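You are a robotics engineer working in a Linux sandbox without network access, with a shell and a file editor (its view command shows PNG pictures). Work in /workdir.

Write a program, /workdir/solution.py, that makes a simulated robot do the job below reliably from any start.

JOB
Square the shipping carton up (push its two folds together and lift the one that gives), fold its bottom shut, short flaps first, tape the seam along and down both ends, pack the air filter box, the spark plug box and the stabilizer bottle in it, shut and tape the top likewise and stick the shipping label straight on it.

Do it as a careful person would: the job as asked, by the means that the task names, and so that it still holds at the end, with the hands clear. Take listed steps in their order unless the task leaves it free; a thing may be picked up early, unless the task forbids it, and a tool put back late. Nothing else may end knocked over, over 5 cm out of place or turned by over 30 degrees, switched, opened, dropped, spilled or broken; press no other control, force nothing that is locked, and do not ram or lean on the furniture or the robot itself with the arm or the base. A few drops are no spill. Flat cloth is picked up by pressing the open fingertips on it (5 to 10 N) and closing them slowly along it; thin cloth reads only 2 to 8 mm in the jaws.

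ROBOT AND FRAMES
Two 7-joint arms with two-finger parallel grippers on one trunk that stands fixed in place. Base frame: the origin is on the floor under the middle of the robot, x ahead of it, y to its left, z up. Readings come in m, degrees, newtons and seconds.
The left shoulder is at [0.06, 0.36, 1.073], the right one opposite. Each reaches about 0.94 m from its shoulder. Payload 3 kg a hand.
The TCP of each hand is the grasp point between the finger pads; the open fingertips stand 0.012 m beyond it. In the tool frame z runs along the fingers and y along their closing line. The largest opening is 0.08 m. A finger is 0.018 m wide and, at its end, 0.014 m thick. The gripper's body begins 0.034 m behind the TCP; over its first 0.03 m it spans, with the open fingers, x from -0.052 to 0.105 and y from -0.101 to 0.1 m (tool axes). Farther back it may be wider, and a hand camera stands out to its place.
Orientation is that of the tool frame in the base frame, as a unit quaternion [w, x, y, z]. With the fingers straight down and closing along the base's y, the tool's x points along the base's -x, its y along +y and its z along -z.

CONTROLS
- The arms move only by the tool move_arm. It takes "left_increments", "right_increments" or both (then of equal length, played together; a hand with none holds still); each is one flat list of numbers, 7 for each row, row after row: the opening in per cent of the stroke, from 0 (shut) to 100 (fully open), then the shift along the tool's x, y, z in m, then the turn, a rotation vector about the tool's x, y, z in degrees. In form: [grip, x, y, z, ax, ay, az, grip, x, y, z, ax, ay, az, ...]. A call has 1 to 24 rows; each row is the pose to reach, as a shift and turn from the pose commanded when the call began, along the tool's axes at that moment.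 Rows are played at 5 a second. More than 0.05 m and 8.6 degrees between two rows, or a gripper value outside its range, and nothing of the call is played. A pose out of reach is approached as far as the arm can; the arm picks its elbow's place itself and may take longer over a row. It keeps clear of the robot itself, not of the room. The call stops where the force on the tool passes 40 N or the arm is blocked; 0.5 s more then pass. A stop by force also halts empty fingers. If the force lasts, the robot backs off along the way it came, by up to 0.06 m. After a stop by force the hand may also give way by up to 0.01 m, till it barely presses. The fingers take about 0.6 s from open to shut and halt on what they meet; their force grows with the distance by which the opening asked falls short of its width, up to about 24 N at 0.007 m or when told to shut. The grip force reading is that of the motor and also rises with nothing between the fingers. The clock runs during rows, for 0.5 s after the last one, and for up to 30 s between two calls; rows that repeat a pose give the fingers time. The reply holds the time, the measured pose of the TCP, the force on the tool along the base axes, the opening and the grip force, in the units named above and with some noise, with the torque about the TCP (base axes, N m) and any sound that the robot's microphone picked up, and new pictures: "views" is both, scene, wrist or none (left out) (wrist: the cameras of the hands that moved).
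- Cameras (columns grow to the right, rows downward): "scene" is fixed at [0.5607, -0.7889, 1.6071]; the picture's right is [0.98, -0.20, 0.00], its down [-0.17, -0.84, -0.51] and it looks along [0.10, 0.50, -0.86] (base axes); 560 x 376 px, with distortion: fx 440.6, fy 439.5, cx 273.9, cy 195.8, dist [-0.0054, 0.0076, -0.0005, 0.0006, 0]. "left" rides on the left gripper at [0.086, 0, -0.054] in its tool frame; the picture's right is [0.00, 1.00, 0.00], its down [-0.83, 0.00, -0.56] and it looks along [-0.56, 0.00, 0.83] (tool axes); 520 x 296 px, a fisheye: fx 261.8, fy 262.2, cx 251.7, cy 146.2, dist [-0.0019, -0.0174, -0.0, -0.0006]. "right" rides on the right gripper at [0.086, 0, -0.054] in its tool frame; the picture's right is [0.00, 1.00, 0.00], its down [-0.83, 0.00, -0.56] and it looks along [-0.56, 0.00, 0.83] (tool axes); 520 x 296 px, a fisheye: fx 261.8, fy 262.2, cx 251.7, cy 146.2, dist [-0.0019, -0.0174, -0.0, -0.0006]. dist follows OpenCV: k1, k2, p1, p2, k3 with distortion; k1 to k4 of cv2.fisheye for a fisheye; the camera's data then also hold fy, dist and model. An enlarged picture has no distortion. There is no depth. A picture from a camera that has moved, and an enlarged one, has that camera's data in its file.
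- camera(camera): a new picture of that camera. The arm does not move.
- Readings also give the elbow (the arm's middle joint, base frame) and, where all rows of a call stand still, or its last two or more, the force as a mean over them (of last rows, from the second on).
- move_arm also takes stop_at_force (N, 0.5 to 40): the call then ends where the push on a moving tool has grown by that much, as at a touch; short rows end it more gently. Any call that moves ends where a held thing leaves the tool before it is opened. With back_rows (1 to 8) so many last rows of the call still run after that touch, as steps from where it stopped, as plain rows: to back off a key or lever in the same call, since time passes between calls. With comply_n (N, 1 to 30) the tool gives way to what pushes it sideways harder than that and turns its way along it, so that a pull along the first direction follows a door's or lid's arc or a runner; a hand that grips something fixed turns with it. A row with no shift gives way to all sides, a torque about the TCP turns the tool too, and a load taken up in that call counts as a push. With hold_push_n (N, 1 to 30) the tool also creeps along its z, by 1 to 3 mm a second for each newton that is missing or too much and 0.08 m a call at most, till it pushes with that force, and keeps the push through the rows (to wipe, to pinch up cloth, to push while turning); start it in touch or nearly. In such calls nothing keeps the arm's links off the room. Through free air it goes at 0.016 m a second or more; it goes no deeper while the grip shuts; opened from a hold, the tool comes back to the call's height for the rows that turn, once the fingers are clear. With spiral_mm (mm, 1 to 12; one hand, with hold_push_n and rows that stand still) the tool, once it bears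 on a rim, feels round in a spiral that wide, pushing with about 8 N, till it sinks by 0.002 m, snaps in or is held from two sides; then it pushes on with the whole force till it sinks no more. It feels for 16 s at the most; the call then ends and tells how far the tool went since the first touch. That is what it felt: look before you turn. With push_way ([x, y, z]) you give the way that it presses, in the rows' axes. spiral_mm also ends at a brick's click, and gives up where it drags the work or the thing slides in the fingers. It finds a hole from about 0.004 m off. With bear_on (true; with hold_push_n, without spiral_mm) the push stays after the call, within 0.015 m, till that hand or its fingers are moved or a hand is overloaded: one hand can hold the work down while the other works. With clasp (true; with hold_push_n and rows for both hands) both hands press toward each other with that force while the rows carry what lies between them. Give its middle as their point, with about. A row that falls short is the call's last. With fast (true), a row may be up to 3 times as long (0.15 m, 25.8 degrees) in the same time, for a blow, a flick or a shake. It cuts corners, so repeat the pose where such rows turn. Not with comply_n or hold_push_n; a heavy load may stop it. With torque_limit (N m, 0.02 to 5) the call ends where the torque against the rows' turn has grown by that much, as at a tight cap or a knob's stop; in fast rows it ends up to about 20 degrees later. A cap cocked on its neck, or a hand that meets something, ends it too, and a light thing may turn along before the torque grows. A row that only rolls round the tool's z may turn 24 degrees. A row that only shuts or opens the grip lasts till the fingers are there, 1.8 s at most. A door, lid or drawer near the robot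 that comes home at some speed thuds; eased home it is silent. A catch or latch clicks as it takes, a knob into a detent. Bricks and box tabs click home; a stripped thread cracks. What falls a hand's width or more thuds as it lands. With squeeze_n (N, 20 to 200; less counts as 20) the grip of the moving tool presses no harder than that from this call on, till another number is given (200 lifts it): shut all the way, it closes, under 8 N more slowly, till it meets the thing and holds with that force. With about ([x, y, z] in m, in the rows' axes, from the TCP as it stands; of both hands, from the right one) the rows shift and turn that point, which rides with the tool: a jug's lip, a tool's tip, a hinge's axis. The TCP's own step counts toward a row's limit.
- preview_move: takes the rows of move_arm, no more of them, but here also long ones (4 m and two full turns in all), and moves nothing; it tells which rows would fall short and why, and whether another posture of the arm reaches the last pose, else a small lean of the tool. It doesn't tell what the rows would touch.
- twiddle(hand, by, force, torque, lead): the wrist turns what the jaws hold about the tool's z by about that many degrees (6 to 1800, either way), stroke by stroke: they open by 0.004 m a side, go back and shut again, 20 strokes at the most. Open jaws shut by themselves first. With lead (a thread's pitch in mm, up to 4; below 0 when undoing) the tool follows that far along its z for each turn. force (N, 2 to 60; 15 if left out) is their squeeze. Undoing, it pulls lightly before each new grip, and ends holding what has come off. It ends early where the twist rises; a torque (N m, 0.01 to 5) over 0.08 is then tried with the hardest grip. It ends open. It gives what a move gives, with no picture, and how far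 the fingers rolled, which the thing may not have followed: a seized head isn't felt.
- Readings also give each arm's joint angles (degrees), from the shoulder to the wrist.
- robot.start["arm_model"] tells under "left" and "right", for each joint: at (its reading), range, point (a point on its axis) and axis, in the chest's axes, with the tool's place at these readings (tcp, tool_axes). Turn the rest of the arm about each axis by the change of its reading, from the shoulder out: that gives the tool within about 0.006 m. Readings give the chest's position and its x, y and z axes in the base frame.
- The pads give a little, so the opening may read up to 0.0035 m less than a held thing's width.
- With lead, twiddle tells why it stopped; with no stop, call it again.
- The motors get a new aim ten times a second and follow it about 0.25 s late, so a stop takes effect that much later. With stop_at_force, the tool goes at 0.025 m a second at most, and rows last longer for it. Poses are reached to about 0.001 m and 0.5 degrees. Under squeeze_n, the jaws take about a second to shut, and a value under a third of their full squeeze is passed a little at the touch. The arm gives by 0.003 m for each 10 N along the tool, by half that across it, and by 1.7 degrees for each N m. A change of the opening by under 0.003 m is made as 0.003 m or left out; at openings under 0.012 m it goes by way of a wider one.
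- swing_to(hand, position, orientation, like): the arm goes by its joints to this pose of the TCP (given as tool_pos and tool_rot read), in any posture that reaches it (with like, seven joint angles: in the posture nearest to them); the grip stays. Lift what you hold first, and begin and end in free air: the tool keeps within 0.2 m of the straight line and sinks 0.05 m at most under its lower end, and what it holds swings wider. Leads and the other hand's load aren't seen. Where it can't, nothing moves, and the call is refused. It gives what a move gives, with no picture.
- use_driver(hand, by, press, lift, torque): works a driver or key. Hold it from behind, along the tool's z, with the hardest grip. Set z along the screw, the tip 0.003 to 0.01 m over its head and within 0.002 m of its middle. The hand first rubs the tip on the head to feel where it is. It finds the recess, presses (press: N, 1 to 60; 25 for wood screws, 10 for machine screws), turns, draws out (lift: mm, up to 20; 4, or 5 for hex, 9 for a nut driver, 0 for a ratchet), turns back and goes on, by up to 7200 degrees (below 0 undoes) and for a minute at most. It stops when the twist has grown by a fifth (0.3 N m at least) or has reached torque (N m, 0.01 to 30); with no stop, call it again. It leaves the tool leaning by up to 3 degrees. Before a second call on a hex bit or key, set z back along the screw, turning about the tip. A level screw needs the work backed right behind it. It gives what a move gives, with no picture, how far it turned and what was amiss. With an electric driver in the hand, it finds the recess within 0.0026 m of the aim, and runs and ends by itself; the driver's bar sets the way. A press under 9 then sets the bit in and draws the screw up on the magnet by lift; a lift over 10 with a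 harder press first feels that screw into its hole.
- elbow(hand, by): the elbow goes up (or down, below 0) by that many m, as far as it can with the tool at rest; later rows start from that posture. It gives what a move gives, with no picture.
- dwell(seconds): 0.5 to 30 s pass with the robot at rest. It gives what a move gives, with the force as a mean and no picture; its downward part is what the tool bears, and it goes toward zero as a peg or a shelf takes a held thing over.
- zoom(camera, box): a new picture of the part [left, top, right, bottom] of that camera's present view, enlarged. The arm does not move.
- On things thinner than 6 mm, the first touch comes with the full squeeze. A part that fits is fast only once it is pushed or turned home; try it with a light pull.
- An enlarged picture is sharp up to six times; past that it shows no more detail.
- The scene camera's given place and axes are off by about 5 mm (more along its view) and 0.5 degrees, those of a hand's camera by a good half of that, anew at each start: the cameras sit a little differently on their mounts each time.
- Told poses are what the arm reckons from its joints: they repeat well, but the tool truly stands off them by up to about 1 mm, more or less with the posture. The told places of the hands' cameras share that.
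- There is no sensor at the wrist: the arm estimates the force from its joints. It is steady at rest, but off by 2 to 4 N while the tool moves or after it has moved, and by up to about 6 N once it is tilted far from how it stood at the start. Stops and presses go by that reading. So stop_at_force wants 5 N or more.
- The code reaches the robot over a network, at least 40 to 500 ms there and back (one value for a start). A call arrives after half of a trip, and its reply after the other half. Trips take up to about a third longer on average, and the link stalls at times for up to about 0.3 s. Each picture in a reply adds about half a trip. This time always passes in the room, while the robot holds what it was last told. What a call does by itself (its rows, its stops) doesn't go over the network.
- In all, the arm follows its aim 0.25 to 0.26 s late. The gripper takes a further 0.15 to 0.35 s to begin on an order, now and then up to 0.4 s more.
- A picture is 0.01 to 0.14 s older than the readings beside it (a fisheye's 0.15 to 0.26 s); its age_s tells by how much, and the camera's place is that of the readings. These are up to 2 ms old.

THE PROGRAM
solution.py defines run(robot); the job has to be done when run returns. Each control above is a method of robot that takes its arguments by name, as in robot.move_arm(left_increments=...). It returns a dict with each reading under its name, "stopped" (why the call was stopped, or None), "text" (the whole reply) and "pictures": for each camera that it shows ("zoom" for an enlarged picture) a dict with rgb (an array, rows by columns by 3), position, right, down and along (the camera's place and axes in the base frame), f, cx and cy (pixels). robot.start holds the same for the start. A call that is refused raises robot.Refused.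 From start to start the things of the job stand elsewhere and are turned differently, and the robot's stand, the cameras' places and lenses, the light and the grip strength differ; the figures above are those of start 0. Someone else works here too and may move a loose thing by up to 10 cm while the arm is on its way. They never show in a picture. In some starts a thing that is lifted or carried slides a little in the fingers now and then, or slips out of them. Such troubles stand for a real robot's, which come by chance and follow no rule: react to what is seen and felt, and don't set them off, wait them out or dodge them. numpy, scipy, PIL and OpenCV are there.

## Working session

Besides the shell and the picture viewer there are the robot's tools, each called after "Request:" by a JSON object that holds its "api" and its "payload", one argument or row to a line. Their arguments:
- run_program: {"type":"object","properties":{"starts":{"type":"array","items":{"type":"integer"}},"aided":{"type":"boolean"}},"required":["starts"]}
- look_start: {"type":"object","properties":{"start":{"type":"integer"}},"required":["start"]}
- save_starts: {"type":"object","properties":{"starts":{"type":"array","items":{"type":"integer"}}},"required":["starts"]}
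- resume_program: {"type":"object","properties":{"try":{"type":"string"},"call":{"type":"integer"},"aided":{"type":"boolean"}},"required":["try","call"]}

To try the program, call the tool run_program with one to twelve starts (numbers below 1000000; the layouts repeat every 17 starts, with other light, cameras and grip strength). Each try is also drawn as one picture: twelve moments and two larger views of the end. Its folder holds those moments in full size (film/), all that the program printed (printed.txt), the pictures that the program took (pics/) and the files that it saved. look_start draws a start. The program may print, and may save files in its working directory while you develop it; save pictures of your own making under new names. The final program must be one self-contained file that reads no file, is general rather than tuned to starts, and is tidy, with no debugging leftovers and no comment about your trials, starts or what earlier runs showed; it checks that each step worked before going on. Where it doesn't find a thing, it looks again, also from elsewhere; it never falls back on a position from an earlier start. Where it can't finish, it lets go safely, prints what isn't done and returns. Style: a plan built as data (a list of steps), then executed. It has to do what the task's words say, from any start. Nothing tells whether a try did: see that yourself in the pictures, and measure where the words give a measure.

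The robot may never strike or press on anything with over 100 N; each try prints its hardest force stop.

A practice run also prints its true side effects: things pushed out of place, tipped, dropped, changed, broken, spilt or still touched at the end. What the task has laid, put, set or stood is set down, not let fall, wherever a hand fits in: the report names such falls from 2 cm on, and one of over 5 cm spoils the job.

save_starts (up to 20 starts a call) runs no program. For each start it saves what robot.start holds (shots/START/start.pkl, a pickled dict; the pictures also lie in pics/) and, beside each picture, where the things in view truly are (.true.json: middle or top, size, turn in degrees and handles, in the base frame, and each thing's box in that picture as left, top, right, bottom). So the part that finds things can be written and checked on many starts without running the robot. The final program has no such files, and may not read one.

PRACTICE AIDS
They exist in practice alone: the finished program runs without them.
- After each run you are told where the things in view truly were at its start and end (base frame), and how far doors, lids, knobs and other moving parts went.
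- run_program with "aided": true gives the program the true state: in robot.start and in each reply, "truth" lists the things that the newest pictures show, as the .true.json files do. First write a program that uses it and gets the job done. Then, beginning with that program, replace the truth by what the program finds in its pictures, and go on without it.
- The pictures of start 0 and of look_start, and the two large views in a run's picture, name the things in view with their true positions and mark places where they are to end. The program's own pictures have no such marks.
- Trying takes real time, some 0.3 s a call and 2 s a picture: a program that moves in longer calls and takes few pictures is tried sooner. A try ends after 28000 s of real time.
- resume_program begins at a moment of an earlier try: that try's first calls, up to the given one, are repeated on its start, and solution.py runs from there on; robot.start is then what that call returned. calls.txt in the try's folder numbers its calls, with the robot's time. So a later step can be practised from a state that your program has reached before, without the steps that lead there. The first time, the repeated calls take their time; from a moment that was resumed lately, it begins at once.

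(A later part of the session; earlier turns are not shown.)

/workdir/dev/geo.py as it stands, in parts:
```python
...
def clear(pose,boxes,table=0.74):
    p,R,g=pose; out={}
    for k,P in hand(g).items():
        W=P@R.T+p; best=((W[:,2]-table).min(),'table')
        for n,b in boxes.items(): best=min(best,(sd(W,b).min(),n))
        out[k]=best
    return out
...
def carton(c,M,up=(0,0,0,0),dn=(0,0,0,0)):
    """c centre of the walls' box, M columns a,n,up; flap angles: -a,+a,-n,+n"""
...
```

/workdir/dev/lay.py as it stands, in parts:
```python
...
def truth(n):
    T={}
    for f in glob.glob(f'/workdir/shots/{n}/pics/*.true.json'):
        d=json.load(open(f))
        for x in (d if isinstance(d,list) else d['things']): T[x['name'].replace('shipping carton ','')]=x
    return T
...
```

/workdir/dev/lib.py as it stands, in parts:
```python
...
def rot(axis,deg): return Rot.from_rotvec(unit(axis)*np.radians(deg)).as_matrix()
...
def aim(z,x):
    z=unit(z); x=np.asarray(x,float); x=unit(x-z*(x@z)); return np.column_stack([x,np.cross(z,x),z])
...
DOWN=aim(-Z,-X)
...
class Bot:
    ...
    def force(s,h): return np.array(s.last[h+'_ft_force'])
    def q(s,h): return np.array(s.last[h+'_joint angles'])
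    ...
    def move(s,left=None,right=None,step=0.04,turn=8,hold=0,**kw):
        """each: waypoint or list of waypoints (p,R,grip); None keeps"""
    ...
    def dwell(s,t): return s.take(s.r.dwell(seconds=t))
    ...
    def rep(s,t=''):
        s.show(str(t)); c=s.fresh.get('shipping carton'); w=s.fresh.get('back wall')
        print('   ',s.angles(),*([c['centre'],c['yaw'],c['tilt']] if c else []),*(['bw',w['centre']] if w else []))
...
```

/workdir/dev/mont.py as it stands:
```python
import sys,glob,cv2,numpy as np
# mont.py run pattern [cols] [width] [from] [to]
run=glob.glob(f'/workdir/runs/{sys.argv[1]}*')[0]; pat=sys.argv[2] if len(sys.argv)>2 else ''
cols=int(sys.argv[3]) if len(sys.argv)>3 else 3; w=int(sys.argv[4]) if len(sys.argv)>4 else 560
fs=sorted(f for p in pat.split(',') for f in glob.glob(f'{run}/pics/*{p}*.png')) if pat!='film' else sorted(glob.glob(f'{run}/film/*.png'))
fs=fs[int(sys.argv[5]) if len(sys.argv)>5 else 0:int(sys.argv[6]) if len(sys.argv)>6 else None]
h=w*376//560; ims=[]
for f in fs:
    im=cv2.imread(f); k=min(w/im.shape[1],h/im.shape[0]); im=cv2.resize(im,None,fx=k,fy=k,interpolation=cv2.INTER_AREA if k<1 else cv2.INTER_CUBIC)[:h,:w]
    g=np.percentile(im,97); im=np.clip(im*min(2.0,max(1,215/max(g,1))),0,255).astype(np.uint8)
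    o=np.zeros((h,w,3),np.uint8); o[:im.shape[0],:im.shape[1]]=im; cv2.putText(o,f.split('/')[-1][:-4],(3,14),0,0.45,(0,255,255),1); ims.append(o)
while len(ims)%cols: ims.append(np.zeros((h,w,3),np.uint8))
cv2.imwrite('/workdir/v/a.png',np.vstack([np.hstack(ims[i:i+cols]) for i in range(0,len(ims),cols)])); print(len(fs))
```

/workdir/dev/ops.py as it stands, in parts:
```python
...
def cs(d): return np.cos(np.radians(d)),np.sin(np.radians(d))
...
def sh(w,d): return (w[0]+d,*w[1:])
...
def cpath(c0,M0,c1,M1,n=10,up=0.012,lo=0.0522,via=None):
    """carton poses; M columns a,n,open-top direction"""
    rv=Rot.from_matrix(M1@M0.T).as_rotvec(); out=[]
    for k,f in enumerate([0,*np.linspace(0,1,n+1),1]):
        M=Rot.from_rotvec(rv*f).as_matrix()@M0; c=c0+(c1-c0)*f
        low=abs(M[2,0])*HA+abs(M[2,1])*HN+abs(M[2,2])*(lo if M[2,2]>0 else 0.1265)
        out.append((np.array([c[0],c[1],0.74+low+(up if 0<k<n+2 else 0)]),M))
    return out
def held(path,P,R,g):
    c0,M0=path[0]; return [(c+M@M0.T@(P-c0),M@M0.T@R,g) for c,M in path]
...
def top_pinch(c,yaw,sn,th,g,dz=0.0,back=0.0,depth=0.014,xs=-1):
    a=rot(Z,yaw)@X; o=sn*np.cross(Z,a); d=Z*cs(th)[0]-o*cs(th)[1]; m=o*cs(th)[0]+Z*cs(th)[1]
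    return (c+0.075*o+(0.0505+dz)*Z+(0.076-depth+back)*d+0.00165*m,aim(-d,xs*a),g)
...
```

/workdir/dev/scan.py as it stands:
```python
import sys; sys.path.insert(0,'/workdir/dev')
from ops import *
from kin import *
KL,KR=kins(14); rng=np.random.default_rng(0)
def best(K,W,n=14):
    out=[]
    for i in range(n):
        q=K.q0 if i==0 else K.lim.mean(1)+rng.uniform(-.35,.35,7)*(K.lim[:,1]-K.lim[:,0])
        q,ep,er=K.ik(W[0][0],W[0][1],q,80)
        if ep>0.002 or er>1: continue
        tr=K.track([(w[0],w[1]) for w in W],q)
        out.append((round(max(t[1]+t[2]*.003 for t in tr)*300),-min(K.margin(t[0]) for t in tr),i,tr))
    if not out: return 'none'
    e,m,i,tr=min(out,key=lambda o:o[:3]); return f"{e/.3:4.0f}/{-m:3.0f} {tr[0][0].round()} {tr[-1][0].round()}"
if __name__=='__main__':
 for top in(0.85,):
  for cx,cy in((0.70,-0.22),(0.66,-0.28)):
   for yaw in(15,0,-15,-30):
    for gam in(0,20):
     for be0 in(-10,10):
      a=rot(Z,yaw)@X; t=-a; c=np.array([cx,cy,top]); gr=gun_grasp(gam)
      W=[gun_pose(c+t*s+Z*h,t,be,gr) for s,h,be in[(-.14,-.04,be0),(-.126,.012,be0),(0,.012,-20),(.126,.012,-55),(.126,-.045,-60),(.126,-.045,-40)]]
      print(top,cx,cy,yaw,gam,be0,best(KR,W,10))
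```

Request:
{"api": "resume_program", "payload": {
  "try": "046_start14",
  "call": 148,
  "aided": true
}}

```text
start 14: the program ran to its end; ended at 416 s after 34 calls; force stops 0; side effects: pk plug was dropped, not set down; air filter box was let fall 4 cm into its place; spark plug box was let fall 5 cm into its place; picture: runs/051_start14/film.png
truly, at the start (base frame, m): shipping carton middle [0.665, -0.193, 0.742], turned -93.0 degrees; air filter box middle [0.626, 0.103, 0.756], turned 55.0 degrees; shipping carton inside top [0.62, -0.191, 0.818], turned -93.0 degrees; spark plug box middle [0.751, 0.049, 0.753], turned 20.0 degrees; stabilizer bottle middle [0.834, 0.151, 0.779], turned 73.0 degrees; shipping label middle [0.865, 0.033, 0.815], turned -108.0 degrees; shipping carton back bottom flap middle [0.568, -0.338, 0.751], turned to 0.0 degrees (shut 90.0, open 0.0); shipping carton front bottom flap middle [0.576, -0.189, 0.742], turned to 0.0 degrees (shut 90.0, open 0.0); shipping carton left bottom flap middle [0.581, -0.154, 0.748], turned to 0.0 degrees (shut 90.0, open 0.0); shipping carton back wall middle [0.657, -0.343, 0.751], turned to 178.0 degrees (shut 90.0, open 0.0); shipping carton right bottom flap middle [0.571, -0.374, 0.744], turned to -0.0 degrees (shut 90.0, open 0.0); shipping carton left wall middle [0.666, -0.158, 0.748], turned to 2.0 degrees (shut 90.0, open 0.0); shipping carton right wall middle [0.655, -0.378, 0.744], turned to 2.0 degrees (shut 90.0, open 0.0); shipping carton back top flap middle [0.746, -0.347, 0.751], turned to 0.0 degrees (shut 90.0, open 0.0); shipping carton front top flap middle [0.753, -0.198, 0.742], turned to 0.0 degrees (shut 90.0, open 0.0); shipping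 carton left top flap middle [0.751, -0.162, 0.748], turned to 0.0 degrees (shut 90.0, open 0.0)
truly, at the end (base frame, m): shipping carton middle [0.737, -0.249, 0.792], turned -90.0 degrees; air filter box middle [0.646, -0.294, 0.763], turned -3.0 degrees; shipping carton inside top [0.66, -0.249, 0.748], turned -90.0 degrees; spark plug box middle [0.661, -0.216, 0.76], turned -1.0 degrees; stabilizer bottle middle [0.628, -0.228, 0.792], turned 113.0 degrees; shipping label middle [0.865, 0.033, 0.815], turned -108.0 degrees; shipping carton back top flap middle [0.583, -0.249, 0.881], turned to -0.0 degrees (shut 90.0, open 0.0); shipping carton front top flap middle [0.736, -0.249, 0.881], turned to 0.8 degrees (shut 90.0, open 0.0); shipping carton right top flap middle [0.66, -0.361, 0.877], turned to 0.0 degrees (shut 90.0, open 0.0); shipping carton left top flap middle [0.66, -0.137, 0.877], turned to 0.0 degrees (shut 90.0, open 0.0); shipping carton back wall middle [0.583, -0.249, 0.792], turned to 90.1 degrees (shut 90.0, open 0.0); shipping carton right wall middle [0.66, -0.361, 0.792], turned to 89.9 degrees (shut 90.0, open 0.0); shipping carton left wall middle [0.66, -0.137, 0.792], turned to 89.9 degrees (shut 90.0, open 0.0); shipping carton right bottom flap middle [0.66, -0.323, 0.746], turned to 89.9 degrees (shut 90.0, open 0.0); shipping carton left bottom flap middle [0.66, -0.176, 0.746], turned to 89.9 degrees (shut 90.0, open 0.0); shipping carton front bottom flap middle [0.699, -0.249, 0.742], turned to 90.2 degrees (shut 90.0, open 0.0)
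truly, parts that move: shipping carton back bottom flap turns from 90 (shut) to 0 (open) degrees: 0 at the start, 0 to 90.3 on the way, 90.3 at the end; shipping carton front bottom flap turns from 90 (shut) to 0 (open) degrees: 0 at the start, 0 to 90.2 on the way, 90.2 at the end; shipping carton left bottom flap turns from 90 (shut) to 0 (open) degrees: 0 at the start, 0 to 90 on the way, 89.9 at the end; shipping carton back wall turns from 90 (shut) to 0 (open) degrees: 178 at the start, 90.1 to 178 on the way, 90.1 at the end; shipping carton right bottom flap turns from 90 (shut) to 0 (open) degrees: -0 at the start, -0 to 90 on the way, 89.9 at the end; shipping carton left wall turns from 90 (shut) to 0 (open) degrees: 2 at the start, 2 to 89.9 on the way, 89.9 at the end; shipping carton right wall turns from 90 (shut) to 0 (open) degrees: 2 at the start, 2 to 89.9 on the way, 89.9 at the end; shipping carton back top flap turns from 90 (shut) to 0 (open) degrees: 0 at the start, 0 to 0 on the way, -0 at the end
583, -0.249, 0.792]
[('air filter box', [0.646, -0.289, 0.763], -6.0, 0), ('spark plug box', [0.751, 0.049, 0.753], 20.0, 0), ('stabilizer bottle', [0.834, 0.151, 0.779], 73.0, 0)]
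  resync left [-0.0074  0.0058  0.1388] 0.5 clock: 354.8
gripped e [0.9 0.4 3.8] [ 0.2 -0.2 -0.2] F [-1.3  0.4  5.2] T [ 0.1  -0.03  0.12] g 26.2 
[-149.6  -81.2  132.6   34.8   48.6   75.     4.4]
  resync left [-0.002   0.0005 -0.0665] 0.5 clock: 362.8
lifted e [0. 0. 0.] [0. 0. 0.] F [0.1 1.8 0.8] T [-0.35 -0.11 -0.12] g 25.3 
  resync right [-0.0048 -0.0148  0.1818] 0.9 clock: 377.3
gripped e [-1.1 -1.6  7.5] [ 0.1 -0.1 -0.2] F [0.1 0.  0.8] T [ 0.15 -0.27  0.26] g 24.4 
[31.1 80.9 -1.8 28.1  3.8 80.7  9.9]
  resync right [-0.0038 -0.0035 -0.0824] 0.3 clock: 385.1
lifted e [0. 0. 0.] [0. 0. 0.] F [-0.2  1.5  0.9] T [-0.13 -0.04  0.32] g 24.4 
over e [ 0.1  0.1 -0.3] [0.1 0.  0.2] F [ 0.8 -0.4  0.3] T [ 0.09 -0.14  0.16] g 24.4 
[  6.4  25.7   1.9 111.2  24.7  56.5 -10.5]
down e [1. 0. 0.] [0.1 0.  0.2] F [1.5 0.  0.7] T [0.12 0.08 0.33] g 24.4 
[0. 0. 0.]
packed t=395.7 | l [0.55   0.4496 1.0503] e0/0 F[ 0.1 -0.6 -0.9] g64.3 | r [ 0.6268 -0.2237  1.0391] e1/0 F[ 0.6 -0.6  1.8] g44.4
    bbf=90 btf=-0 bw=90 fbf=90 ftf=1 lbf=90 ltf=0 lw=90 rtf=0 rw=90 [0.737, -0.249, 0.792] -90.0 90 bw [0.583, -0.249, 0.792]
[('air filter box', [0.646, -0.289, 0.763], -6.0, 0), ('spark plug box', [0.662, -0.211, 0.76], 1.0, 0), ('stabilizer bottle', [0.62, 0.12, 0.779], 74.0, 0)]
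gripped e [ 0.   0.1 -0.6] [-0.  -0.3 -0.1] F [1.  0.1 0.2] T [-0.02 -0.08  0.12] g 24.9 
[34.4 61.2  7.1 58.1  3.  72.5 37.3]
lifted e [ 0.   0.2 -0.5] [-0.  -0.3 -0.1] F [ 0.9 -0.4 -0.8] T [-0.03 -0.04  0.17] g 24.9 
over e [ 0.8  0.  -0.4] [ 0.  -0.3  0.1] F [ 0.7 -0.1  0.2] T [ 0.14 -0.06  0.3 ] g 24.9 
[ 13.1  27.   -2.8 110.2   4.6  57.4   7.4]
down e [0. 0. 0.] [0. 0. 0.] F [1.9 0.  1.2] T [ 0.17 -0.15  0.14] g 24.9 stopped in row 3 (right hand): the force on the tool changed by as much as was asked; the commanded pose now lies on the row's line, as far along as the tool got
[ 0.0014 -0.0001  0.028 ]
packed t=415.5 | l [0.5498 0.4497 1.0504] e1/0 F[-0.3  0.8 -0.2] g64.3 | r [ 0.6214 -0.2495  1.0395] e1/0 F[1.3 0.  0.3] g47.9
    btf=-0 bw=90 fbf=90 ftf=1 lbf=90 ltf=0 lw=90 rbf=90 rtf=0 rw=90 [0.737, -0.249, 0.792] -90.0 90 bw [0.583, -0.249, 0.792]
[('air filter box', [0.646, -0.294, 0.763], -3.0, 0), ('spark plug box', [0.661, -0.216, 0.76], -1.0, 20), ('stabilizer bottle', [0.628, -0.228, 0.792], 113.0, 70)]
```

```bash
cd /workdir; cat runs/051_start14/printed.txt | cut -c1-300; python3 dev/mont.py 051 right 4 420
```

```text
gripped e [ 2.7 -2.6 -1.5] [-0.3 -0.2 -0.3] F [0.4 0.8 1. ] T [-0.05  0.08  0.24] g 51.0 
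[ 30.6  45.5   8.8 108.3  15.5   4.1 -34.6]
lifted e [ 2.4 -1.7 -1.7] [-0.4  0.  -0.2] F [ 1.5  0.9 -1.5] T [0.14 0.03 0.24] g 51.0 
over e [ 1.  -2.  -0.7] [-0.2  0.  -0.1] F [ 1.5  1.  -0.5] T [-0.21  0.01  0.21] g 50.8 
[ 29.   29.  -17.6 107.5  -9.   62.4  20.1]
down e [ 1.3 -1.4  0. ] [-0.2  0.  -0.1] F [ 0.8  0.6 -0.3] T [-0.05  0.2   0.13] g 50.8 
[0. 0. 0.]
packed t=350.1 | l [0.5505 0.3996 1.05  ] e1/0 F[ 0.1 -0.5  0.3] g80.0 | r [ 0.6266 -0.2753  1.0393] e2/0 F[-0.6 -0.3 -0.9] g67.9
    bbf=90 btf=-0 bw=90 fbf=90 ftf=1 ltf=0 lw=90 rbf=90 rtf=0 rw=90 [0.737, -0.249, 0.792] -90.0 90 bw [0.583, -0.249, 0.792]
[('air filter box', [0.646, -0.289, 0.763], -6.0, 0), ('spark plug box', [0.751, 0.049, 0.753], 20.0, 0), ('stabilizer bottle', [0.834, 0.151, 0.779], 73.0, 0)]
  resync left [-0.0074  0.0058  0.1388] 0.5 clock: 354.8
gripped e [0.9 0.4 3.8] [ 0.2 -0.2 -0.2] F [-1.3  0.4  5.2] T [ 0.1  -0.03  0.12] g 26.2 
[-149.6  -81.2  132.6   34.8   48.6   75.     4.4]
  resync left [-0.002   0.0005 -0.0665] 0.5 clock: 362.8
lifted e [0. 0. 0.] [0. 0. 0.] F [0.1 1.8 0.8] T [-0.35 -0.11 -0.12] g 25.3 
  resync right [-0.0048 -0.0148  0.1818] 0.9 clock: 377.3
gripped e [-1.1 -1.6  7.5] [ 0.1 -0.1 -0.2] F [0.1 0.  0.8] T [ 0.15 -0.27  0.26] g 24.4 
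[31.1 80.9 -1.8 28.1  3.8 80.7  9.9]
  resync right [-0.0038 -0.0035 -0.0824] 0.3 clock: 385.1
lifted e [0. 0. 0.] [0. 0. 0.] F [-0.2  1.5  0.9] T [-0.13 -0.04  0.32] g 24.4 
over e [ 0.1  0.1 -0.3] [0.1 0.  0.2] F [ 0.8 -0.4  0.3] T [ 0.09 -0.14  0.16] g 24.4 
[  6.4  25.7   1.9 111.2  24.7  56.5 -10.5]
down e [1. 0. 0.] [0.1 0.  0.2] F [1.5 0.  0.7] T [0.12 0.08 0.33] g 24.4 
[0. 0. 0.]
packed t=395.7 | l [0.55   0.4496 1.0503] e0/0 F[ 0.1 -0.6 -0.9] g64.3 | r [ 0.6268 -0.2237  1.0391] e1/0 F[ 0.6 -0.6  1.8] g44.4
    bbf=90 btf=-0 bw=90 fbf=90 ftf=1 lbf=90 ltf=0 lw=90 rtf=0 rw=90 [0.737, -0.249, 0.792] -90.0 90 bw [0.583, -0.249, 0.792]
[('air filter box', [0.646, -0.289, 0.763], -6.0, 0), ('spark plug box', [0.662, -0.211, 0.76], 1.0, 0), ('stabilizer bottle', [0.62, 0.12, 0.779], 74.0, 0)]
gripped e [ 0.   0.1 -0.6] [-0.  -0.3 -0.1] F [1.  0.1 0.2] T [-0.02 -0.08  0.12] g 24.9 
[34.4 61.2  7.1 58.1  3.  72.5 37.3]
lifted e [ 0.   0.2 -0.5] [-0.  -0.3 -0.1] F [ 0.9 -0.4 -0.8] T [-0.03 -0.04  0.17] g 24.9 
over e [ 0.8  0.  -0.4] [ 0.  -0.3  0.1] F [ 0.7 -0.1  0.2] T [ 0.14 -0.06  0.3 ] g 24.9 
[ 13.1  27.   -2.8 110.2   4.6  57.4   7.4]
down e [0. 0. 0.] [0. 0. 0.] F [1.9 0.  1.2] T [ 0.17 -0.15  0.14] g 24.9 stopped in row 3 (right hand): the force on the tool changed by as much as was asked; the commanded pose now lies on the row's line, as far along as the tool got
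[ 0.0014 -0.0001  0.028 ]
packed t=415.5 | l [0.5498 0.4497 1.0504] e1/0 F[-0.3  0.8 -0.2] g64.3 | r [ 0.6214 -0.2495  1.0395] e1/0 F[1.3 0.  0.3] g47.9
    btf=-0 bw=90 fbf=90 ftf=1 lbf=90 ltf=0 lw=90 rbf=90 rtf=0 rw=90 [0.737, -0.249, 0.792] -90.0 90 bw [0.583, -0.249, 0.792]
[('air filter box', [0.646, -0.294, 0.763], -3.0, 0), ('spark plug box', [0.661, -0.216, 0.76], -1.0, 20), ('stabilizer bottle', [0.628, -0.228, 0.792], 113.0, 70)]
18
```

```bash
cd /workdir
cat > /tmp/t3.py <<'E'
import sys; sys.path.insert(0,'/workdir/dev')
from ops import *
from geo import *
a=-Y; n=X; c=np.array([0.0,0,0.7922]); M=np.column_stack([a,n,Z])
for so,lo in((0,-30),(-30,-30),(-45,-45)):
 B=carton(c,M,up=(so,so,lo,lo),dn=None); print(so,lo)
 for rho in(0,15,25,32):
  for ph in(10,18):
    R=rot(X,rho)@aim(X*cs(ph)[1]-Z*cs(ph)[0],X); res=[]
    for y in np.arange(0.0,0.07,0.006):
      best=None
      for x in(-0.006,0,0.006,0.012):
        zb=None
        for z in np.arange(0.835,0.77,-0.005):
            cl=clear((np.array([x,y,z]),R,82),B); m=min(v[0] for v in cl.values())
            if m<0.003: break
            zb=z
        if zb and (best is None or zb<best[0]): best=(zb,x,min(cl,key=lambda k:cl[k][0]))
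      if best: res.append(f"{y*1000:.0f}:{best[0]*1000:.0f}@{best[1]*1000:.0f}{best[2][:3]}")
    print('  ',rho,ph,' '.join(res))
E
time python3 /tmp/t3.py
```

```text
0 -30
   0 10 0:800@-6cam
   0 18 0:790@0box
   15 10 18:835@-6bod
   15 18 18:835@-6bod
   25 10 
   25 18 
   32 10 
   32 18 
-30 -30
   0 10 0:800@-6cam 6:800@-6cam 12:810@-6bod 18:820@-6bod 24:830@-6bod
   0 18 0:790@0box 6:800@0bod 12:815@-6bod 18:825@-6bod 24:835@-6bod
   15 10 0:830@-6bod 6:810@-6bod 12:805@-6cam 18:805@-6cam 24:805@-6cam 30:805@-6cam 36:810@-6bod 42:820@-6bod 48:830@-6bod
   15 18 0:830@-6bod 6:810@0bod 12:795@6cam 18:795@6cam 24:795@6cam 30:805@0bod 36:815@0bod 42:825@-6bod 48:835@-6bod
   25 10 12:825@-6bod 18:810@-6bod 24:810@-6cam 30:810@-6cam 36:810@-6cam 42:810@-6cam 48:810@-6cam 54:810@-6cam 60:835@-6tip
   25 18 12:825@0bod 18:810@6bod 24:805@6cam 30:805@6cam 36:805@6cam 42:805@6cam 48:805@6cam 54:815@0bod 60:835@-6tip
   32 10 18:835@-6bod 24:825@-6bod 30:815@-6cam 36:815@-6cam 42:815@-6cam 48:815@-6cam 54:815@-6cam 60:815@-6cam 66:835@-6tip
   32 18 18:835@-6box 24:825@0bod 30:815@6bod 36:810@6cam 42:810@6cam 48:810@6cam 54:810@6cam 60:830@0tip
-45 -45
   0 10 0:790@-6cam 6:795@-6bod 12:810@-6bod 18:815@-6bod 24:825@-6bod 30:830@-6bod 36:835@-6bod
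   0 18 0:785@6cam 6:800@0bod 12:815@-6bod 18:820@-6bod 24:825@-6bod 30:830@-6bod
   15 10 0:825@-6bod 6:810@-6bod 12:800@-6cam 18:800@-6cam 24:800@-6cam 30:800@-6cam 36:800@-6bod 42:805@-6bod 48:810@-6bod 54:820@-6bod
   15 18 0:830@-6bod 6:810@0bod 12:790@6cam 18:790@6cam 24:790@6bod 30:800@0box 36:805@0bod 42:810@0bod 48:815@0bod 54:820@-6bod
   25 10 12:825@-6bod 18:810@-6bod 24:805@-6cam 30:805@-6cam 36:805@-6cam 42:805@-6cam 48:805@-6cam 54:805@-6cam 60:835@-6tip
   25 18 12:825@0bod 18:810@0box 24:795@6cam 30:795@6cam 36:795@6cam 42:795@6cam 48:795@6cam 54:795@6bod 60:835@-6tip
   32 10 18:830@-6bod 24:820@-6bod 30:810@-6bod 36:810@-6cam 42:810@-6cam 48:810@-6cam 54:810@-6cam 60:810@-6cam 66:835@-6tip
   32 18 18:830@0bod 24:820@0box 30:810@6bod 36:800@6cam 42:800@6cam 48:800@6cam 54:800@6cam 60:830@0tip 66:835@-6tip
real	0m9.112s
user	0m9.209s
sys	0m0.052s
```

```bash
cd /workdir; tail -14 runs/046_start14/calls.txt | cut -c1-150; cat runs/046_start14/printed.txt | cut -c1-220; cat runs/045_start14/solution.py
```

```text
135 287.3 s move_arm
136 292.0 s move_arm
137 294.8 s move_arm
138 299.2 s move_arm
139 301.3 s move_arm
140 307.0 s swing_to
141 308.5 s move_arm
142 309.9 s move_arm
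143 312.1 s move_arm
144 314.3 s move_arm
145 316.9 s move_arm
146 319.3 s move_arm
147 321.5 s move_arm
148 324.0 s move_arm
swing t=307.0 | l [ 0.4876 -0.0929  1.0134] e1/0 F[1.2 1.5 0.1] g47.7 | r [ 0.5    -0.5496  1.1004] e0/0 F[1.4 0.9 0.5] g80.0
[ 30.6  10.5  23.7 123.8 -86.   44.8 -61.2]
 e [-0.1  0.2 -0.2] [ 0. -0.  0.] F [ 1.5  2.1 -0.8] T [-0.07 -0.12 -0.06] g 47.7 
[ 36.2  30.8  22.9 106.1 -91.4  51.4 -58.7]
pinch t=312.1 | l [ 0.5579 -0.1728  0.9129] e1/0 F[2.4 2.  0. ] g3.4 | r [ 0.4999 -0.5495  1.1005] e0/0 F[1.2 0.4 0.7] g80.0
    bbf=90 btf=0 bw=90 fbf=90 ftf=1 lbf=90 ltf=0 lw=90 rbf=90 rtf=0 rw=90 [0.67, -0.327, 0.853] 90.0 90 bw [0.671, -0.173, 0.854]
1 t=314.3 | l [ 0.5541 -0.1862  0.9604] e1/0 F[ 1.6  0.9 -1.9] g3.4 | r [ 0.5    -0.5495  1.1005] e0/0 F[1.  0.4 0.9] g80.0
    bbf=90 btf=0 bw=90 fbf=90 ftf=1 lbf=90 ltf=0 lw=90 rbf=90 rtf=0 rw=90 [0.69, -0.322, 0.906] -128.0 102 bw [0.647, -0.178, 0.873]
5 t=316.9 | l [ 0.5585 -0.1968  0.978 ] e0/0 F[ 0.2  0.7 -1.5] g3.4 | r [ 0.4999 -0.5497  1.1004] e0/0 F[ 1.2 -0.2  0.8] g80.0
    bbf=90 btf=-2 bw=90 fbf=90 ftf=1 lbf=90 ltf=0 lw=90 rbf=90 rtf=0 rw=90 [0.718, -0.298, 0.911] -117.0 108 bw [0.613, -0.197, 0.863]
9 t=319.3 | l [ 0.5714 -0.1967  0.9558] e1/0 F[-0.2  1.8 -1.2] g3.4 | r [ 0.4998 -0.5496  1.1004] e0/0 F[1.1 0.1 1. ] g80.0
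    bbf=90 btf=-2 bw=90 fbf=90 ftf=1 lbf=90 ltf=0 lw=90 rbf=90 rtf=0 rw=90 [0.733, -0.268, 0.86] -103.0 100 bw [0.588, -0.226, 0.833]
13 t=321.5 | l [ 0.5829 -0.1901  0.9054] e1/0 F[1.6 2.3 1.2] g3.4 | r [ 0.4997 -0.5497  1.1004] e1/0 F[1.2 0.1 0.5] g80.0
    bbf=90 btf=0 bw=90 fbf=90 ftf=1 lbf=90 ltf=0 lw=90 rbf=90 rtf=0 rw=90 [0.736, -0.249, 0.792] -90.0 90 bw [0.583, -0.249, 0.793]
free t=324.0 | l [ 0.5832 -0.1555  0.9544] e1/0 F[ 3.   2.3 -0.4] g40.4 | r [ 0.4998 -0.5495  1.1004] e0/0 F[ 1.2 -0.2  0.5] g80.0
    bbf=90 btf=0 bw=90 fbf=90 ftf=1 lbf=90 ltf=0 lw=90 rbf=90 rtf=0 rw=90 [0.737, -0.249, 0.792] -90.0 90 bw [0.583, -0.249, 0.792]
[ -4.   46.4  52.9 100.7 -13.8  26.5 -47.1]
import sys,time; sys.path.insert(0,'/workdir/dev')
from ops import *
def run(robot):
    b=Bot(robot); b.grip={'left':100,'right':100}
    c=np.array([0.702,-0.25,0.8665]); M0=np.column_stack([X,-Y,-Z]); M1=rot(Y,90)@M0
    c1=np.array([0.67,-0.25,0.853]); pa=cpath(c,M0,c1,M1,n=14)
    (PL,RL),(PR,RR)=clasp(c,Y,-0.055*X+0.012*Z,rot(Y,-40)@Z,sq=0.005)
    L=held(pa,PL,RL,50); R=held(pa,PR,RR,50)
    b.move(left=[sh(L[0],0.04*Y+0.14*Z),sh(L[0],0.02*Y)],right=[sh(R[0],-0.04*Y+0.14*Z),sh(R[0],-0.02*Y)],hold=1); b.show('pre'); print(b.q('left'),b.q('right'))
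    b.move(left=L[0],right=R[0],step=0.006,hold=2,views='both'); b.rep('clasp')
    b.move(left=L[1],right=R[1],step=0.006,hold=2,views='both'); b.rep('lift')
    b.move(left=L[2:9],right=R[2:9],step=0.01,turn=4,hold=0,views='both'); b.rep('half')
    b.move(left=L[9:],right=R[9:],step=0.006,turn=4,hold=2,views='both'); b.rep('down'); print(b.q('left'),b.q('right'))
    b.move(left=[sh(L[-1],0.02*Y),sh(L[-1],0.08*Y+0.05*Z)],right=[sh(R[-1],-0.02*Y),sh(R[-1],-0.15*Y+0.1*Z)],step=0.02,hold=1,views='both'); b.rep('free')
    b.move(right=(np.array([0.5,-0.55,1.1]),DOWN,100))
    p=35; z=X*cs(p)[0]-Z*cs(p)[1]; Rp=aim(z,Z); P=c1+[-0.1265+0.013,0.0767,0.06]
    M2=rot(Z,90)@rot(Y,90)@M1; pb=cpath(c1,M1,np.array([0.66,-0.25,0.79]),M2,n=14); W=held(pb,P,Rp,0)
    b.move(left=[(P+[-0.08,0.12,0.08],rot(Z,-45)@Rp,60),(P-0.05*z,Rp,60)],hold=2,views='wrist'); b.brief('left'); print(b.q('left'))
    b.move(left=(P,Rp,60),step=0.02,hold=1); b.move(left=(P,Rp,0),hold=4,views='both'); b.rep('pinch')
    for k in(1,5,9,13):
        b.move(left=W[k:k+4],step=0.02,turn=5,hold=1,views='both'); b.rep(k)
    b.move(left=[(W[-1][0],W[-1][1],50)]*3+[(W[-1][0]-0.06*W[-1][1][:,2],W[-1][1],50)],hold=2,views='both'); b.rep('free'); print(b.q('left'))
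```

```bash
cd /workdir; cat >> dev/ops.py <<'E'
def spread(c,o,half,hz,th,r=0.058,lam=25,g=60,back=0.0):
    R=aim(-Z*cs(lam)[0]-o*cs(lam)[1],o); d=Z*cs(th)[0]-o*cs(th)[1]
    return (c+half*o+hz*Z+r*d-R@np.array([0.009,0,0.0123+back]),R,g)
E
cat > /tmp/t1.py <<'E'
import sys; sys.path.insert(0,'/workdir/dev')
from scan import *
for cy in(-0.25,-0.3):
 c=np.array([0.68,cy,0.7922])
 for half in(0.075,0.11):
  for K,o in((KL,Y),(KR,-Y)):
    print(cy,half,o,best(K,[spread(c,o,half,0.05,12,back=0.05)]+[spread(c,o,half,0.05,t) for t in(12,-30,-85)],6))
E
python3 /tmp/t1.py
cat > solution.py <<'E'
import sys,time; sys.path.insert(0,'/workdir/dev')
from ops import *
def do_spread(b,c,half,hz,mx):
    def W(*L): return {h:[spread(c,o,half,hz,t,back=k) for t,k in L] for h,o in(('left',Y),('right',-Y))}
    w=W((14,0.05)); b.move(left=[sh(w['left'][0],0.06*Y+0.05*Z),w['left'][0]],right=[sh(w['right'][0],-0.06*Y+0.05*Z),w['right'][0]],hold=1,views='wrist'); b.rep('pre'); print(b.q('left'),b.q('right'))
    b.move(**W((14,0)),step=0.015,hold=1,views='wrist'); b.rep('in')
    for t in(-20,-50,-70,mx):
        b.move(**W((t+10,0),(t,0)),step=0.008,hold=1,views='wrist'); b.rep(t)
        if b.force('left')[2]>15: break
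    b.dwell(5)
    b.move(**W(*[(u,0) for u in np.linspace(t,-15,6)],(-15,0.05)),step=0.015,hold=2,views='both'); b.rep('free')
def run(robot):
    b=Bot(robot); b.grip={'left':0,'right':100}
    M0=np.column_stack([X,-Y,-Z]); M1=rot(Y,90)@M0; c1=np.array([0.671,-0.25,0.853])
    p=35; z=X*cs(p)[0]-Z*cs(p)[1]; Rp=aim(z,Z); P=c1+[-0.1265+0.013,0.0767,0.06]
    c=np.array([0.68,-0.25,0.7922])
    W=held(cpath(c1,M1,c,rot(Y,90)@M1,n=14),P,Rp,0)
    b.move(left=W[1:],step=0.02,turn=5,hold=1)
    b.move(left=[(W[-1][0],W[-1][1],50)]*3+[(W[-1][0]-0.06*W[-1][1][:,2],W[-1][1],50)],hold=2,views='both'); b.rep('free'); print(b.q('left'))
    do_spread(b,c,0.075,0.0505,-90)
    th=np.mean([b.truth[k+' top flap']['now'] for k in('front','back')])
    c1=np.array([0.66,-0.25,0.7922])
    b.move(left=(np.array([0.55,0.05,1.08]),DOWN),right=[top_pinch(c,0,-1,th,50,back=0.06)],views='wrist'); b.rep('above'); print(b.q('right'))
    b.move(right=[top_pinch(c,0,-1,th,50)]*2+[top_pinch(c,0,-1,th,0)]*5+[top_pinch(c,0,-1,th,0,0.003)],step=0.02)
    b.move(right=[top_pinch(c+(c1-c)*f,-90*f,-1,th,0,0.003) for f in np.linspace(0,1,11)]+[top_pinch(c1,-90,-1,th,0)],turn=5,hold=1)
    b.move(right=[top_pinch(c1,-90,-1,th,40)]*3+[top_pinch(c1,-90,-1,th,40,back=0.06)],hold=1,views='both'); b.rep('free'); print(b.q('right'))
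    b.move(right=(b.cmd['right'][0]+0.08*Z,None))
    do_spread(b,c1,0.11,0.0445,-90)
E
```

```text
-0.25 0.075 [0. 1. 0.]    0/ 40 [ 21.  52.  26.  66.   0.  50. -55.] [ 16.  54.  26.  78.   1.  38. -61.]
-0.25 0.075 [-0. -1. -0.]    0/ 65 [  18.   23.  -23.  108.   40.   60. -117.] [  12.   33.  -21.  107.   46.   56. -128.]
-0.25 0.11 [0. 1. 0.]    0/ 48 [ 30.  44.   8.  74.  20.  49. -67.] [ 26.  47.   9.  84.  23.  38. -76.]
-0.25 0.11 [-0. -1. -0.]    0/ 65 [  15.   23.  -24.  107.   39.   62. -120.] [   9.   34.  -22.  105.   45.   58. -130.]
-0.3 0.075 [0. 1. 0.]    0/ 23 [ 28.  62.  26.  47.  -4.  57. -51.] [ 22.  60.  25.  66.  -0.  42. -58.]
-0.3 0.075 [-0. -1. -0.]    0/ 65 [  -8.   22.    0.  107.   29.   59. -115.] [ -12.   32.    0.  105.   31.   52. -123.]
-0.3 0.11 [0. 1. 0.]    0/ 39 [ 28.  53.  16.  62.   9.  52. -58.] [ 24.  54.  17.  75.  11.  40. -66.]
-0.3 0.11 [-0. -1. -0.]    0/ 66 [ -10.   23.   -1.  105.   29.   61. -117.] [ -14.   33.   -2.  103.   31.   55. -126.]
```

Request:
{"api": "resume_program", "payload": {
  "try": "046_start14",
  "call": 143,
  "aided": true
}}

```text
start 14: the program ran to its end; ended at 380 s after 25 calls; force stops 3, the hardest at 49 N; side effects: pk carton left top is still touched; picture: runs/052_start14/film.png
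truly, at the start (base frame, m): shipping carton middle [0.665, -0.193, 0.742], turned -93.0 degrees; air filter box middle [0.626, 0.103, 0.756], turned 55.0 degrees; shipping carton inside top [0.62, -0.191, 0.818], turned -93.0 degrees; spark plug box middle [0.751, 0.049, 0.753], turned 20.0 degrees; stabilizer bottle middle [0.834, 0.151, 0.779], turned 73.0 degrees; shipping label middle [0.865, 0.033, 0.815], turned -108.0 degrees; shipping carton back bottom flap middle [0.568, -0.338, 0.751], turned to 0.0 degrees (shut 90.0, open 0.0); shipping carton front bottom flap middle [0.576, -0.189, 0.742], turned to 0.0 degrees (shut 90.0, open 0.0); shipping carton left bottom flap middle [0.581, -0.154, 0.748], turned to 0.0 degrees (shut 90.0, open 0.0); shipping carton back wall middle [0.657, -0.343, 0.751], turned to 178.0 degrees (shut 90.0, open 0.0); shipping carton right bottom flap middle [0.571, -0.374, 0.744], turned to -0.0 degrees (shut 90.0, open 0.0); shipping carton left wall middle [0.666, -0.158, 0.748], turned to 2.0 degrees (shut 90.0, open 0.0); shipping carton right wall middle [0.655, -0.378, 0.744], turned to 2.0 degrees (shut 90.0, open 0.0); shipping carton back top flap middle [0.746, -0.347, 0.751], turned to 0.0 degrees (shut 90.0, open 0.0); shipping carton front top flap middle [0.753, -0.198, 0.742], turned to 0.0 degrees (shut 90.0, open 0.0); shipping carton left top flap middle [0.751, -0.162, 0.748], turned to 0.0 degrees (shut 90.0, open 0.0)
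truly, at the end (base frame, m): shipping carton middle [0.585, -0.314, 0.817], turned 91.0 degrees; air filter box middle [0.626, 0.103, 0.756], turned 55.0 degrees; shipping carton inside top [0.662, -0.302, 0.774], turned 91.0 degrees; spark plug box middle [0.751, 0.049, 0.753], turned 20.0 degrees; shipping label middle [0.865, 0.033, 0.815], turned -108.0 degrees; shipping carton left top flap middle [0.664, -0.443, 0.872], turned to -2.3 degrees (shut 90.0, open 0.0); shipping carton left wall middle [0.664, -0.421, 0.79], turned to 89.9 degrees (shut 90.0, open 0.0); shipping carton right wall middle [0.661, -0.204, 0.844], turned to 89.9 degrees (shut 90.0, open 0.0); shipping carton left bottom flap middle [0.663, -0.373, 0.753], turned to 89.9 degrees (shut 90.0, open 0.0); shipping carton front top flap middle [0.555, -0.332, 0.889], turned to -51.8 degrees (shut 90.0, open 0.0); shipping carton back top flap middle [0.769, -0.329, 0.889], turned to -51.4 degrees (shut 90.0, open 0.0); shipping carton back wall middle [0.739, -0.312, 0.817], turned to 90.2 degrees (shut 90.0, open 0.0); shipping carton right top flap middle [0.661, -0.226, 0.926], turned to 1.5 degrees (shut 90.0, open 0.0); shipping carton right bottom flap middle [0.661, -0.23, 0.789], turned to 89.9 degrees (shut 90.0, open 0.0); shipping carton front bottom flap middle [0.623, -0.301, 0.768], turned to 90.1 degrees (shut 90.0, open 0.0); shipping carton back bottom flap middle [0.701, -0.3, 0.768], turned to 90.2 degrees (shut 90.0, open 0.0)
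truly, parts that move: shipping carton back bottom flap turns from 90 (shut) to 0 (open) degrees: 0 at the start, 0 to 90.3 on the way, 90.2 at the end; shipping carton front bottom flap turns from 90 (shut) to 0 (open) degrees: 0 at the start, 0 to 90.2 on the way, 90.1 at the end; shipping carton left bottom flap turns from 90 (shut) to 0 (open) degrees: 0 at the start, 0 to 90 on the way, 89.9 at the end; shipping carton back wall turns from 90 (shut) to 0 (open) degrees: 178 at the start, 90.1 to 178 on the way, 90.2 at the end; shipping carton right bottom flap turns from 90 (shut) to 0 (open) degrees: -0 at the start, -0 to 90 on the way, 89.9 at the end; shipping carton left wall turns from 90 (shut) to 0 (open) degrees: 2 at the start, 2 to 89.9 on the way, 89.9 at the end; shipping carton right wall turns from 90 (shut) to 0 (open) degrees: 2 at the start, 2 to 89.9 on the way, 89.9 at the end; shipping carton back top flap turns from 90 (shut) to 0 (open) degrees: 0 at the start, -89.9 to 0.5 on the way, -51.4 at the end
1.0804] e1/0 F[ 0.9 -0.3 -0.6] g48.4 | r [ 0.4879 -0.251   0.9167] e1/0 F[3.1 1.3 1.9] g32.3
    bbf=90 bw=90 fbf=90 ftf=-52 lbf=90 ltf=-0 lw=90 rbf=90 rtf=0 rw=90 [0.586, -0.276, 0.792] 90.0 90 bw [0.74, -0.277, 0.792]
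[122.1  61.2 -80.8 154.2 147.2  24.7  11.7]
pre t=365.0 | l [ 0.6578 -0.1364  0.9535] e2/0 F[ 0.2  1.9 -0.5] g48.4 | r [ 0.6602 -0.3653  0.9533] e1/0 F[0.7 0.4 1.4] g48.3
    btf=-52 bw=90 fbf=90 ftf=-52 lbf=90 ltf=-0 lw=90 rbf=90 rtf=0 rw=90 [0.586, -0.276, 0.792] 90.0 90 bw [0.74, -0.277, 0.792]
[ 19.3  43.3  23.1  81.    6.7  43.8 -60.2] [  57.3   70.9  -90.5  107.4   88.5  103.9 -138. ]
in t=366.6 | l [ 0.6581 -0.157   0.9081] e2/0 F[1.3 1.7 0.4] g48.4 | r [ 0.6598 -0.3433  0.9085] e1/0 F[0.9 0.6 1.7] g48.3
    btf=-52 bw=90 fbf=90 ftf=-52 lbf=90 ltf=-0 lw=90 rbf=90 rtf=2 rw=90 [0.586, -0.281, 0.792] 89.0 90 bw [0.74, -0.282, 0.792]
-20 t=368.7 | l [ 0.6585 -0.1239  0.9075] e2/0 F[0.9 0.4 1.1] g48.4 | r [ 0.6599 -0.3783  0.9071] e2/0 F[-0.3  1.1  1.4] g48.3
    btf=-52 bw=90 fbf=90 ftf=-52 lbf=90 ltf=-1 lw=90 rbf=90 rtf=2 rw=90 [0.586, -0.281, 0.792] 89.0 90 bw [0.74, -0.282, 0.792]
-50 t=370.5 | l [ 0.6585 -0.0988  0.8899] e2/0 F[ 1.3  0.6 -0.2] g48.4 | r [ 0.6596 -0.4022  0.8894] e1/0 F[1.  1.  1.3] g48.3
    btf=-51 bw=90 fbf=90 ftf=-52 lbf=90 ltf=-2 lw=90 rbf=90 rtf=2 rw=90 [0.586, -0.293, 0.808] 90.0 90 bw [0.74, -0.294, 0.808]
-70 t=372.1 | l [ 0.6583 -0.0889  0.8727] e2/0 F[ 1.2  2.5 -0.8] g48.4 | r [ 0.66   -0.4176  0.8816] e12/1 F[-1.8 -4.9 21. ] g48.3
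    btf=-51 bw=90 fbf=90 ftf=-52 lbf=90 ltf=-2 lw=90 rbf=90 rtf=2 rw=90 [0.586, -0.301, 0.817] 90.0 90 bw [0.739, -0.301, 0.817]
-90 t=373.5 | l [ 0.6587 -0.0868  0.8614] e0/0 F[ 1.2  1.9 -0.8] g48.4 | r [ 0.6609 -0.4265  0.8804] e0/0 F[-0.5 -2.   7.3] g48.3 STOP stopped in row 4 (right hand): the force on the tool passed its limit at 48 N (the readings are from after the stop); the commanded pose is now the measured one
    bbf=90 btf=-51 bw=90 fbf=90 ftf=-52 lbf=90 ltf=-2 lw=90 rbf=90 rtf=2 rw=90 [0.585, -0.309, 0.819] 90.0 90 bw [0.739, -0.308, 0.819]
free t=380.2 | l [ 0.6599 -0.0857  0.8571] e0/0 F[ 1.4  1.9 -0.1] g48.4 | r [ 0.6623 -0.4286  0.8813] e0/0 F[ 1.4 -1.4  8.7] g48.3 STOP stopped in row 3 (right hand): the force on the tool passed its limit at 49 N (the readings are from after the stop); the commanded pose is now the measured one
    bbf=90 btf=-51 bw=90 fbf=90 ftf=-52 lbf=90 ltf=-2 lw=90 rbf=90 rtf=2 rw=90 [0.585, -0.314, 0.817] 91.0 90 bw [0.739, -0.312, 0.817]
```

```bash
cd /workdir; cat runs/052_start14/printed.txt | cut -c1-200 | head -32; python3 dev/mont.py 052 film 4 420
```

```text
  resync left [-0.083  -0.0001  0.0816] 36.6 clock: 317.3
   ** heard: thud
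  resync left [-0.1174  0.0005  0.031 ] 36.1 clock: 318.7
free t=318.7 | l [ 0.6567 -0.1728  0.9858] e0/0 F[-0.4 -0.1 -1. ] g40.4 | r [ 0.4999 -0.5495  1.1002] e0/0 F[ 0.3 -0.5  1.7] g80.0
    bbf=90 btf=-1 fbf=90 ftf=1 lbf=90 ltf=-0 lw=90 rbf=90 rtf=0 rw=90 [0.706, -0.324, 0.792] 179.0 90
[  32.6   68.    35.1   27.5  -33.2   88.3 -131.7]
pre t=322.4 | l [ 0.6803 -0.1705  0.9593] e0/0 F[ 1.8  1.5 -0.2] g48.4 | r [ 0.6811 -0.3304  0.9587] e2/1 F[0.5 0.5 1.5] g48.0
    btf=-1 bw=90 ftf=1 ltf=-0 rtf=0 rw=90 [0.706, -0.324, 0.792] 179.0 90 bw [0.707, -0.171, 0.792]
[ 21.2  52.5  25.7  65.3   0.9  50.4 -55.7] [  11.1   21.6  -15.5  107.9   36.3   58.4 -114.5]
in t=324.8 | l [ 0.68   -0.1927  0.9142] e1/0 F[1.1 1.8 1. ] g48.4 | r [ 0.6812 -0.3089  0.9317] e18/0 F[-11.1   2.9  36.2] g48.1
    btf=-1 bw=90 ftf=13 ltf=-0 rtf=0 rw=90 [0.706, -0.326, 0.792] 179.0 88 bw [0.707, -0.172, 0.797]
-20 t=325.7 | l [ 0.6815 -0.1907  0.9133] e0/0 F[-0.1  1.8  0.6] g48.4 | r [ 0.6822 -0.31    0.9301] e0/0 F[ 0.5 -0.6  0.5] g48.0 STOP stopped in row 2 (right hand): the force on the tool passed its l
    btf=-1 bw=90 ftf=1 ltf=-0 rtf=0 rw=90 [0.706, -0.322, 0.792] 179.0 90 bw [0.708, -0.168, 0.792]
-50 t=328.5 | l [ 0.6788 -0.1365  0.8974] e4/0 F[ 0.  -3.   5.4] g48.4 | r [ 0.6801 -0.3664  0.8971] e2/1 F[0.3 3.2 5.2] g48.0
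    btf=-42 bw=90 fbf=90 ftf=-53 ltf=-0 rtf=0 rw=90 [0.706, -0.321, 0.792] 180.0 90 bw [0.707, -0.167, 0.792]
-70 t=330.1 | l [ 0.68   -0.1248  0.8808] e4/0 F[ 0.1 -1.8  6. ] g48.4 | r [ 0.6801 -0.3768  0.8796] e2/0 F[1.2 2.  4.9] g47.9
    btf=-65 bw=90 fbf=90 ftf=-72 ltf=-0 lw=90 rtf=0 rw=90 [0.706, -0.321, 0.792] 180.0 90 bw [0.707, -0.167, 0.792]
-90 t=331.8 | l [ 0.6802 -0.1203  0.8604] e3/0 F[0.8 1.3 5.2] g48.4 | r [ 0.6798 -0.3805  0.8597] e2/0 F[1.3 0.6 4.5] g47.9
    bbf=90 btf=-89 bw=90 ftf=-90 ltf=-0 lw=90 rtf=0 rw=90 [0.706, -0.321, 0.792] 180.0 90 bw [0.707, -0.167, 0.792]
free t=342.1 | l [ 0.6784 -0.1423  0.9598] e2/0 F[ 1.3  1.4 -0.1] g48.4 | r [ 0.6802 -0.3593  0.9597] e1/0 F[ 1.  -0.6  0.4] g48.0
    bbf=90 btf=-52 bw=90 fbf=90 ftf=-52 ltf=-0 lw=90 rbf=90 rtf=0 rw=90 [0.706, -0.321, 0.792] 180.0 90 bw [0.706, -0.167, 0.792]
above t=345.2 | l [0.5484 0.0503 1.0801] e2/0 F[ 1.8  0.6 -0.8] g48.4 | r [ 0.6799 -0.4226  0.9167] e1/0 F[1.  1.7 1.5] g40.0
    bbf=90 fbf=90 ftf=-52 lbf=90 ltf=-0 lw=90 rbf=90 rtf=0 rw=90 [0.706, -0.321, 0.792] 180.0 90
[ -1.2  36.6 -21.6  96.4  60.2  84.7 -48. ]
free t=357.9 | l [0.5488 0.0496 1.0804] e1/0 F[ 0.9 -0.3 -0.6] g48.4 | r [ 0.4879 -0.251   0.9167] e1/0 F[3.1 1.3 1.9] g32.3
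    bbf=90 bw=90 fbf=90 ftf=-52 lbf=90 ltf=-0 lw=90 rbf=90 rtf=0 rw=90 [0.586, -0.276, 0.792] 90.0 90 bw [0.74, -0.277, 0.792]
[122.1  61.2 -80.8 154.2 147.2  24.7  11.7]
pre t=365.0 | l [ 0.6578 -0.1364  0.9535] e2/0 F[ 0.2  1.9 -0.5] g48.4 | r [ 0.6602 -0.3653  0.9533] e1/0 F[0.7 0.4 1.4] g48.3
    btf=-52 bw=90 fbf=90 ftf=-52 lbf=90 ltf=-0 lw=90 rbf=90 rtf=0 rw=90 [0.586, -0.276, 0.792] 90.0 90 bw [0.74, -0.277, 0.792]
[ 19.3  43.3  23.1  81.    6.7  43.8 -60.2] [  57.3   70.9  -90.5  107.4   88.5  103.9 -138. ]
in t=366.6 | l [ 0.6581 -0.157   0.9081] e2/0 F[1.3 1.7 0.4] g48.4 | r [ 0.6598 -0.3433  0.9085] e1/0 F[0.9 0.6 1.7] g48.3
    btf=-52 bw=90 fbf=90 ftf=-52 lbf=90 ltf=-0 lw=90 rbf=90 rtf=2 rw=90 [0.586, -0.281, 0.792] 89.0 90 bw [0.74, -0.282, 0.792]
12
```

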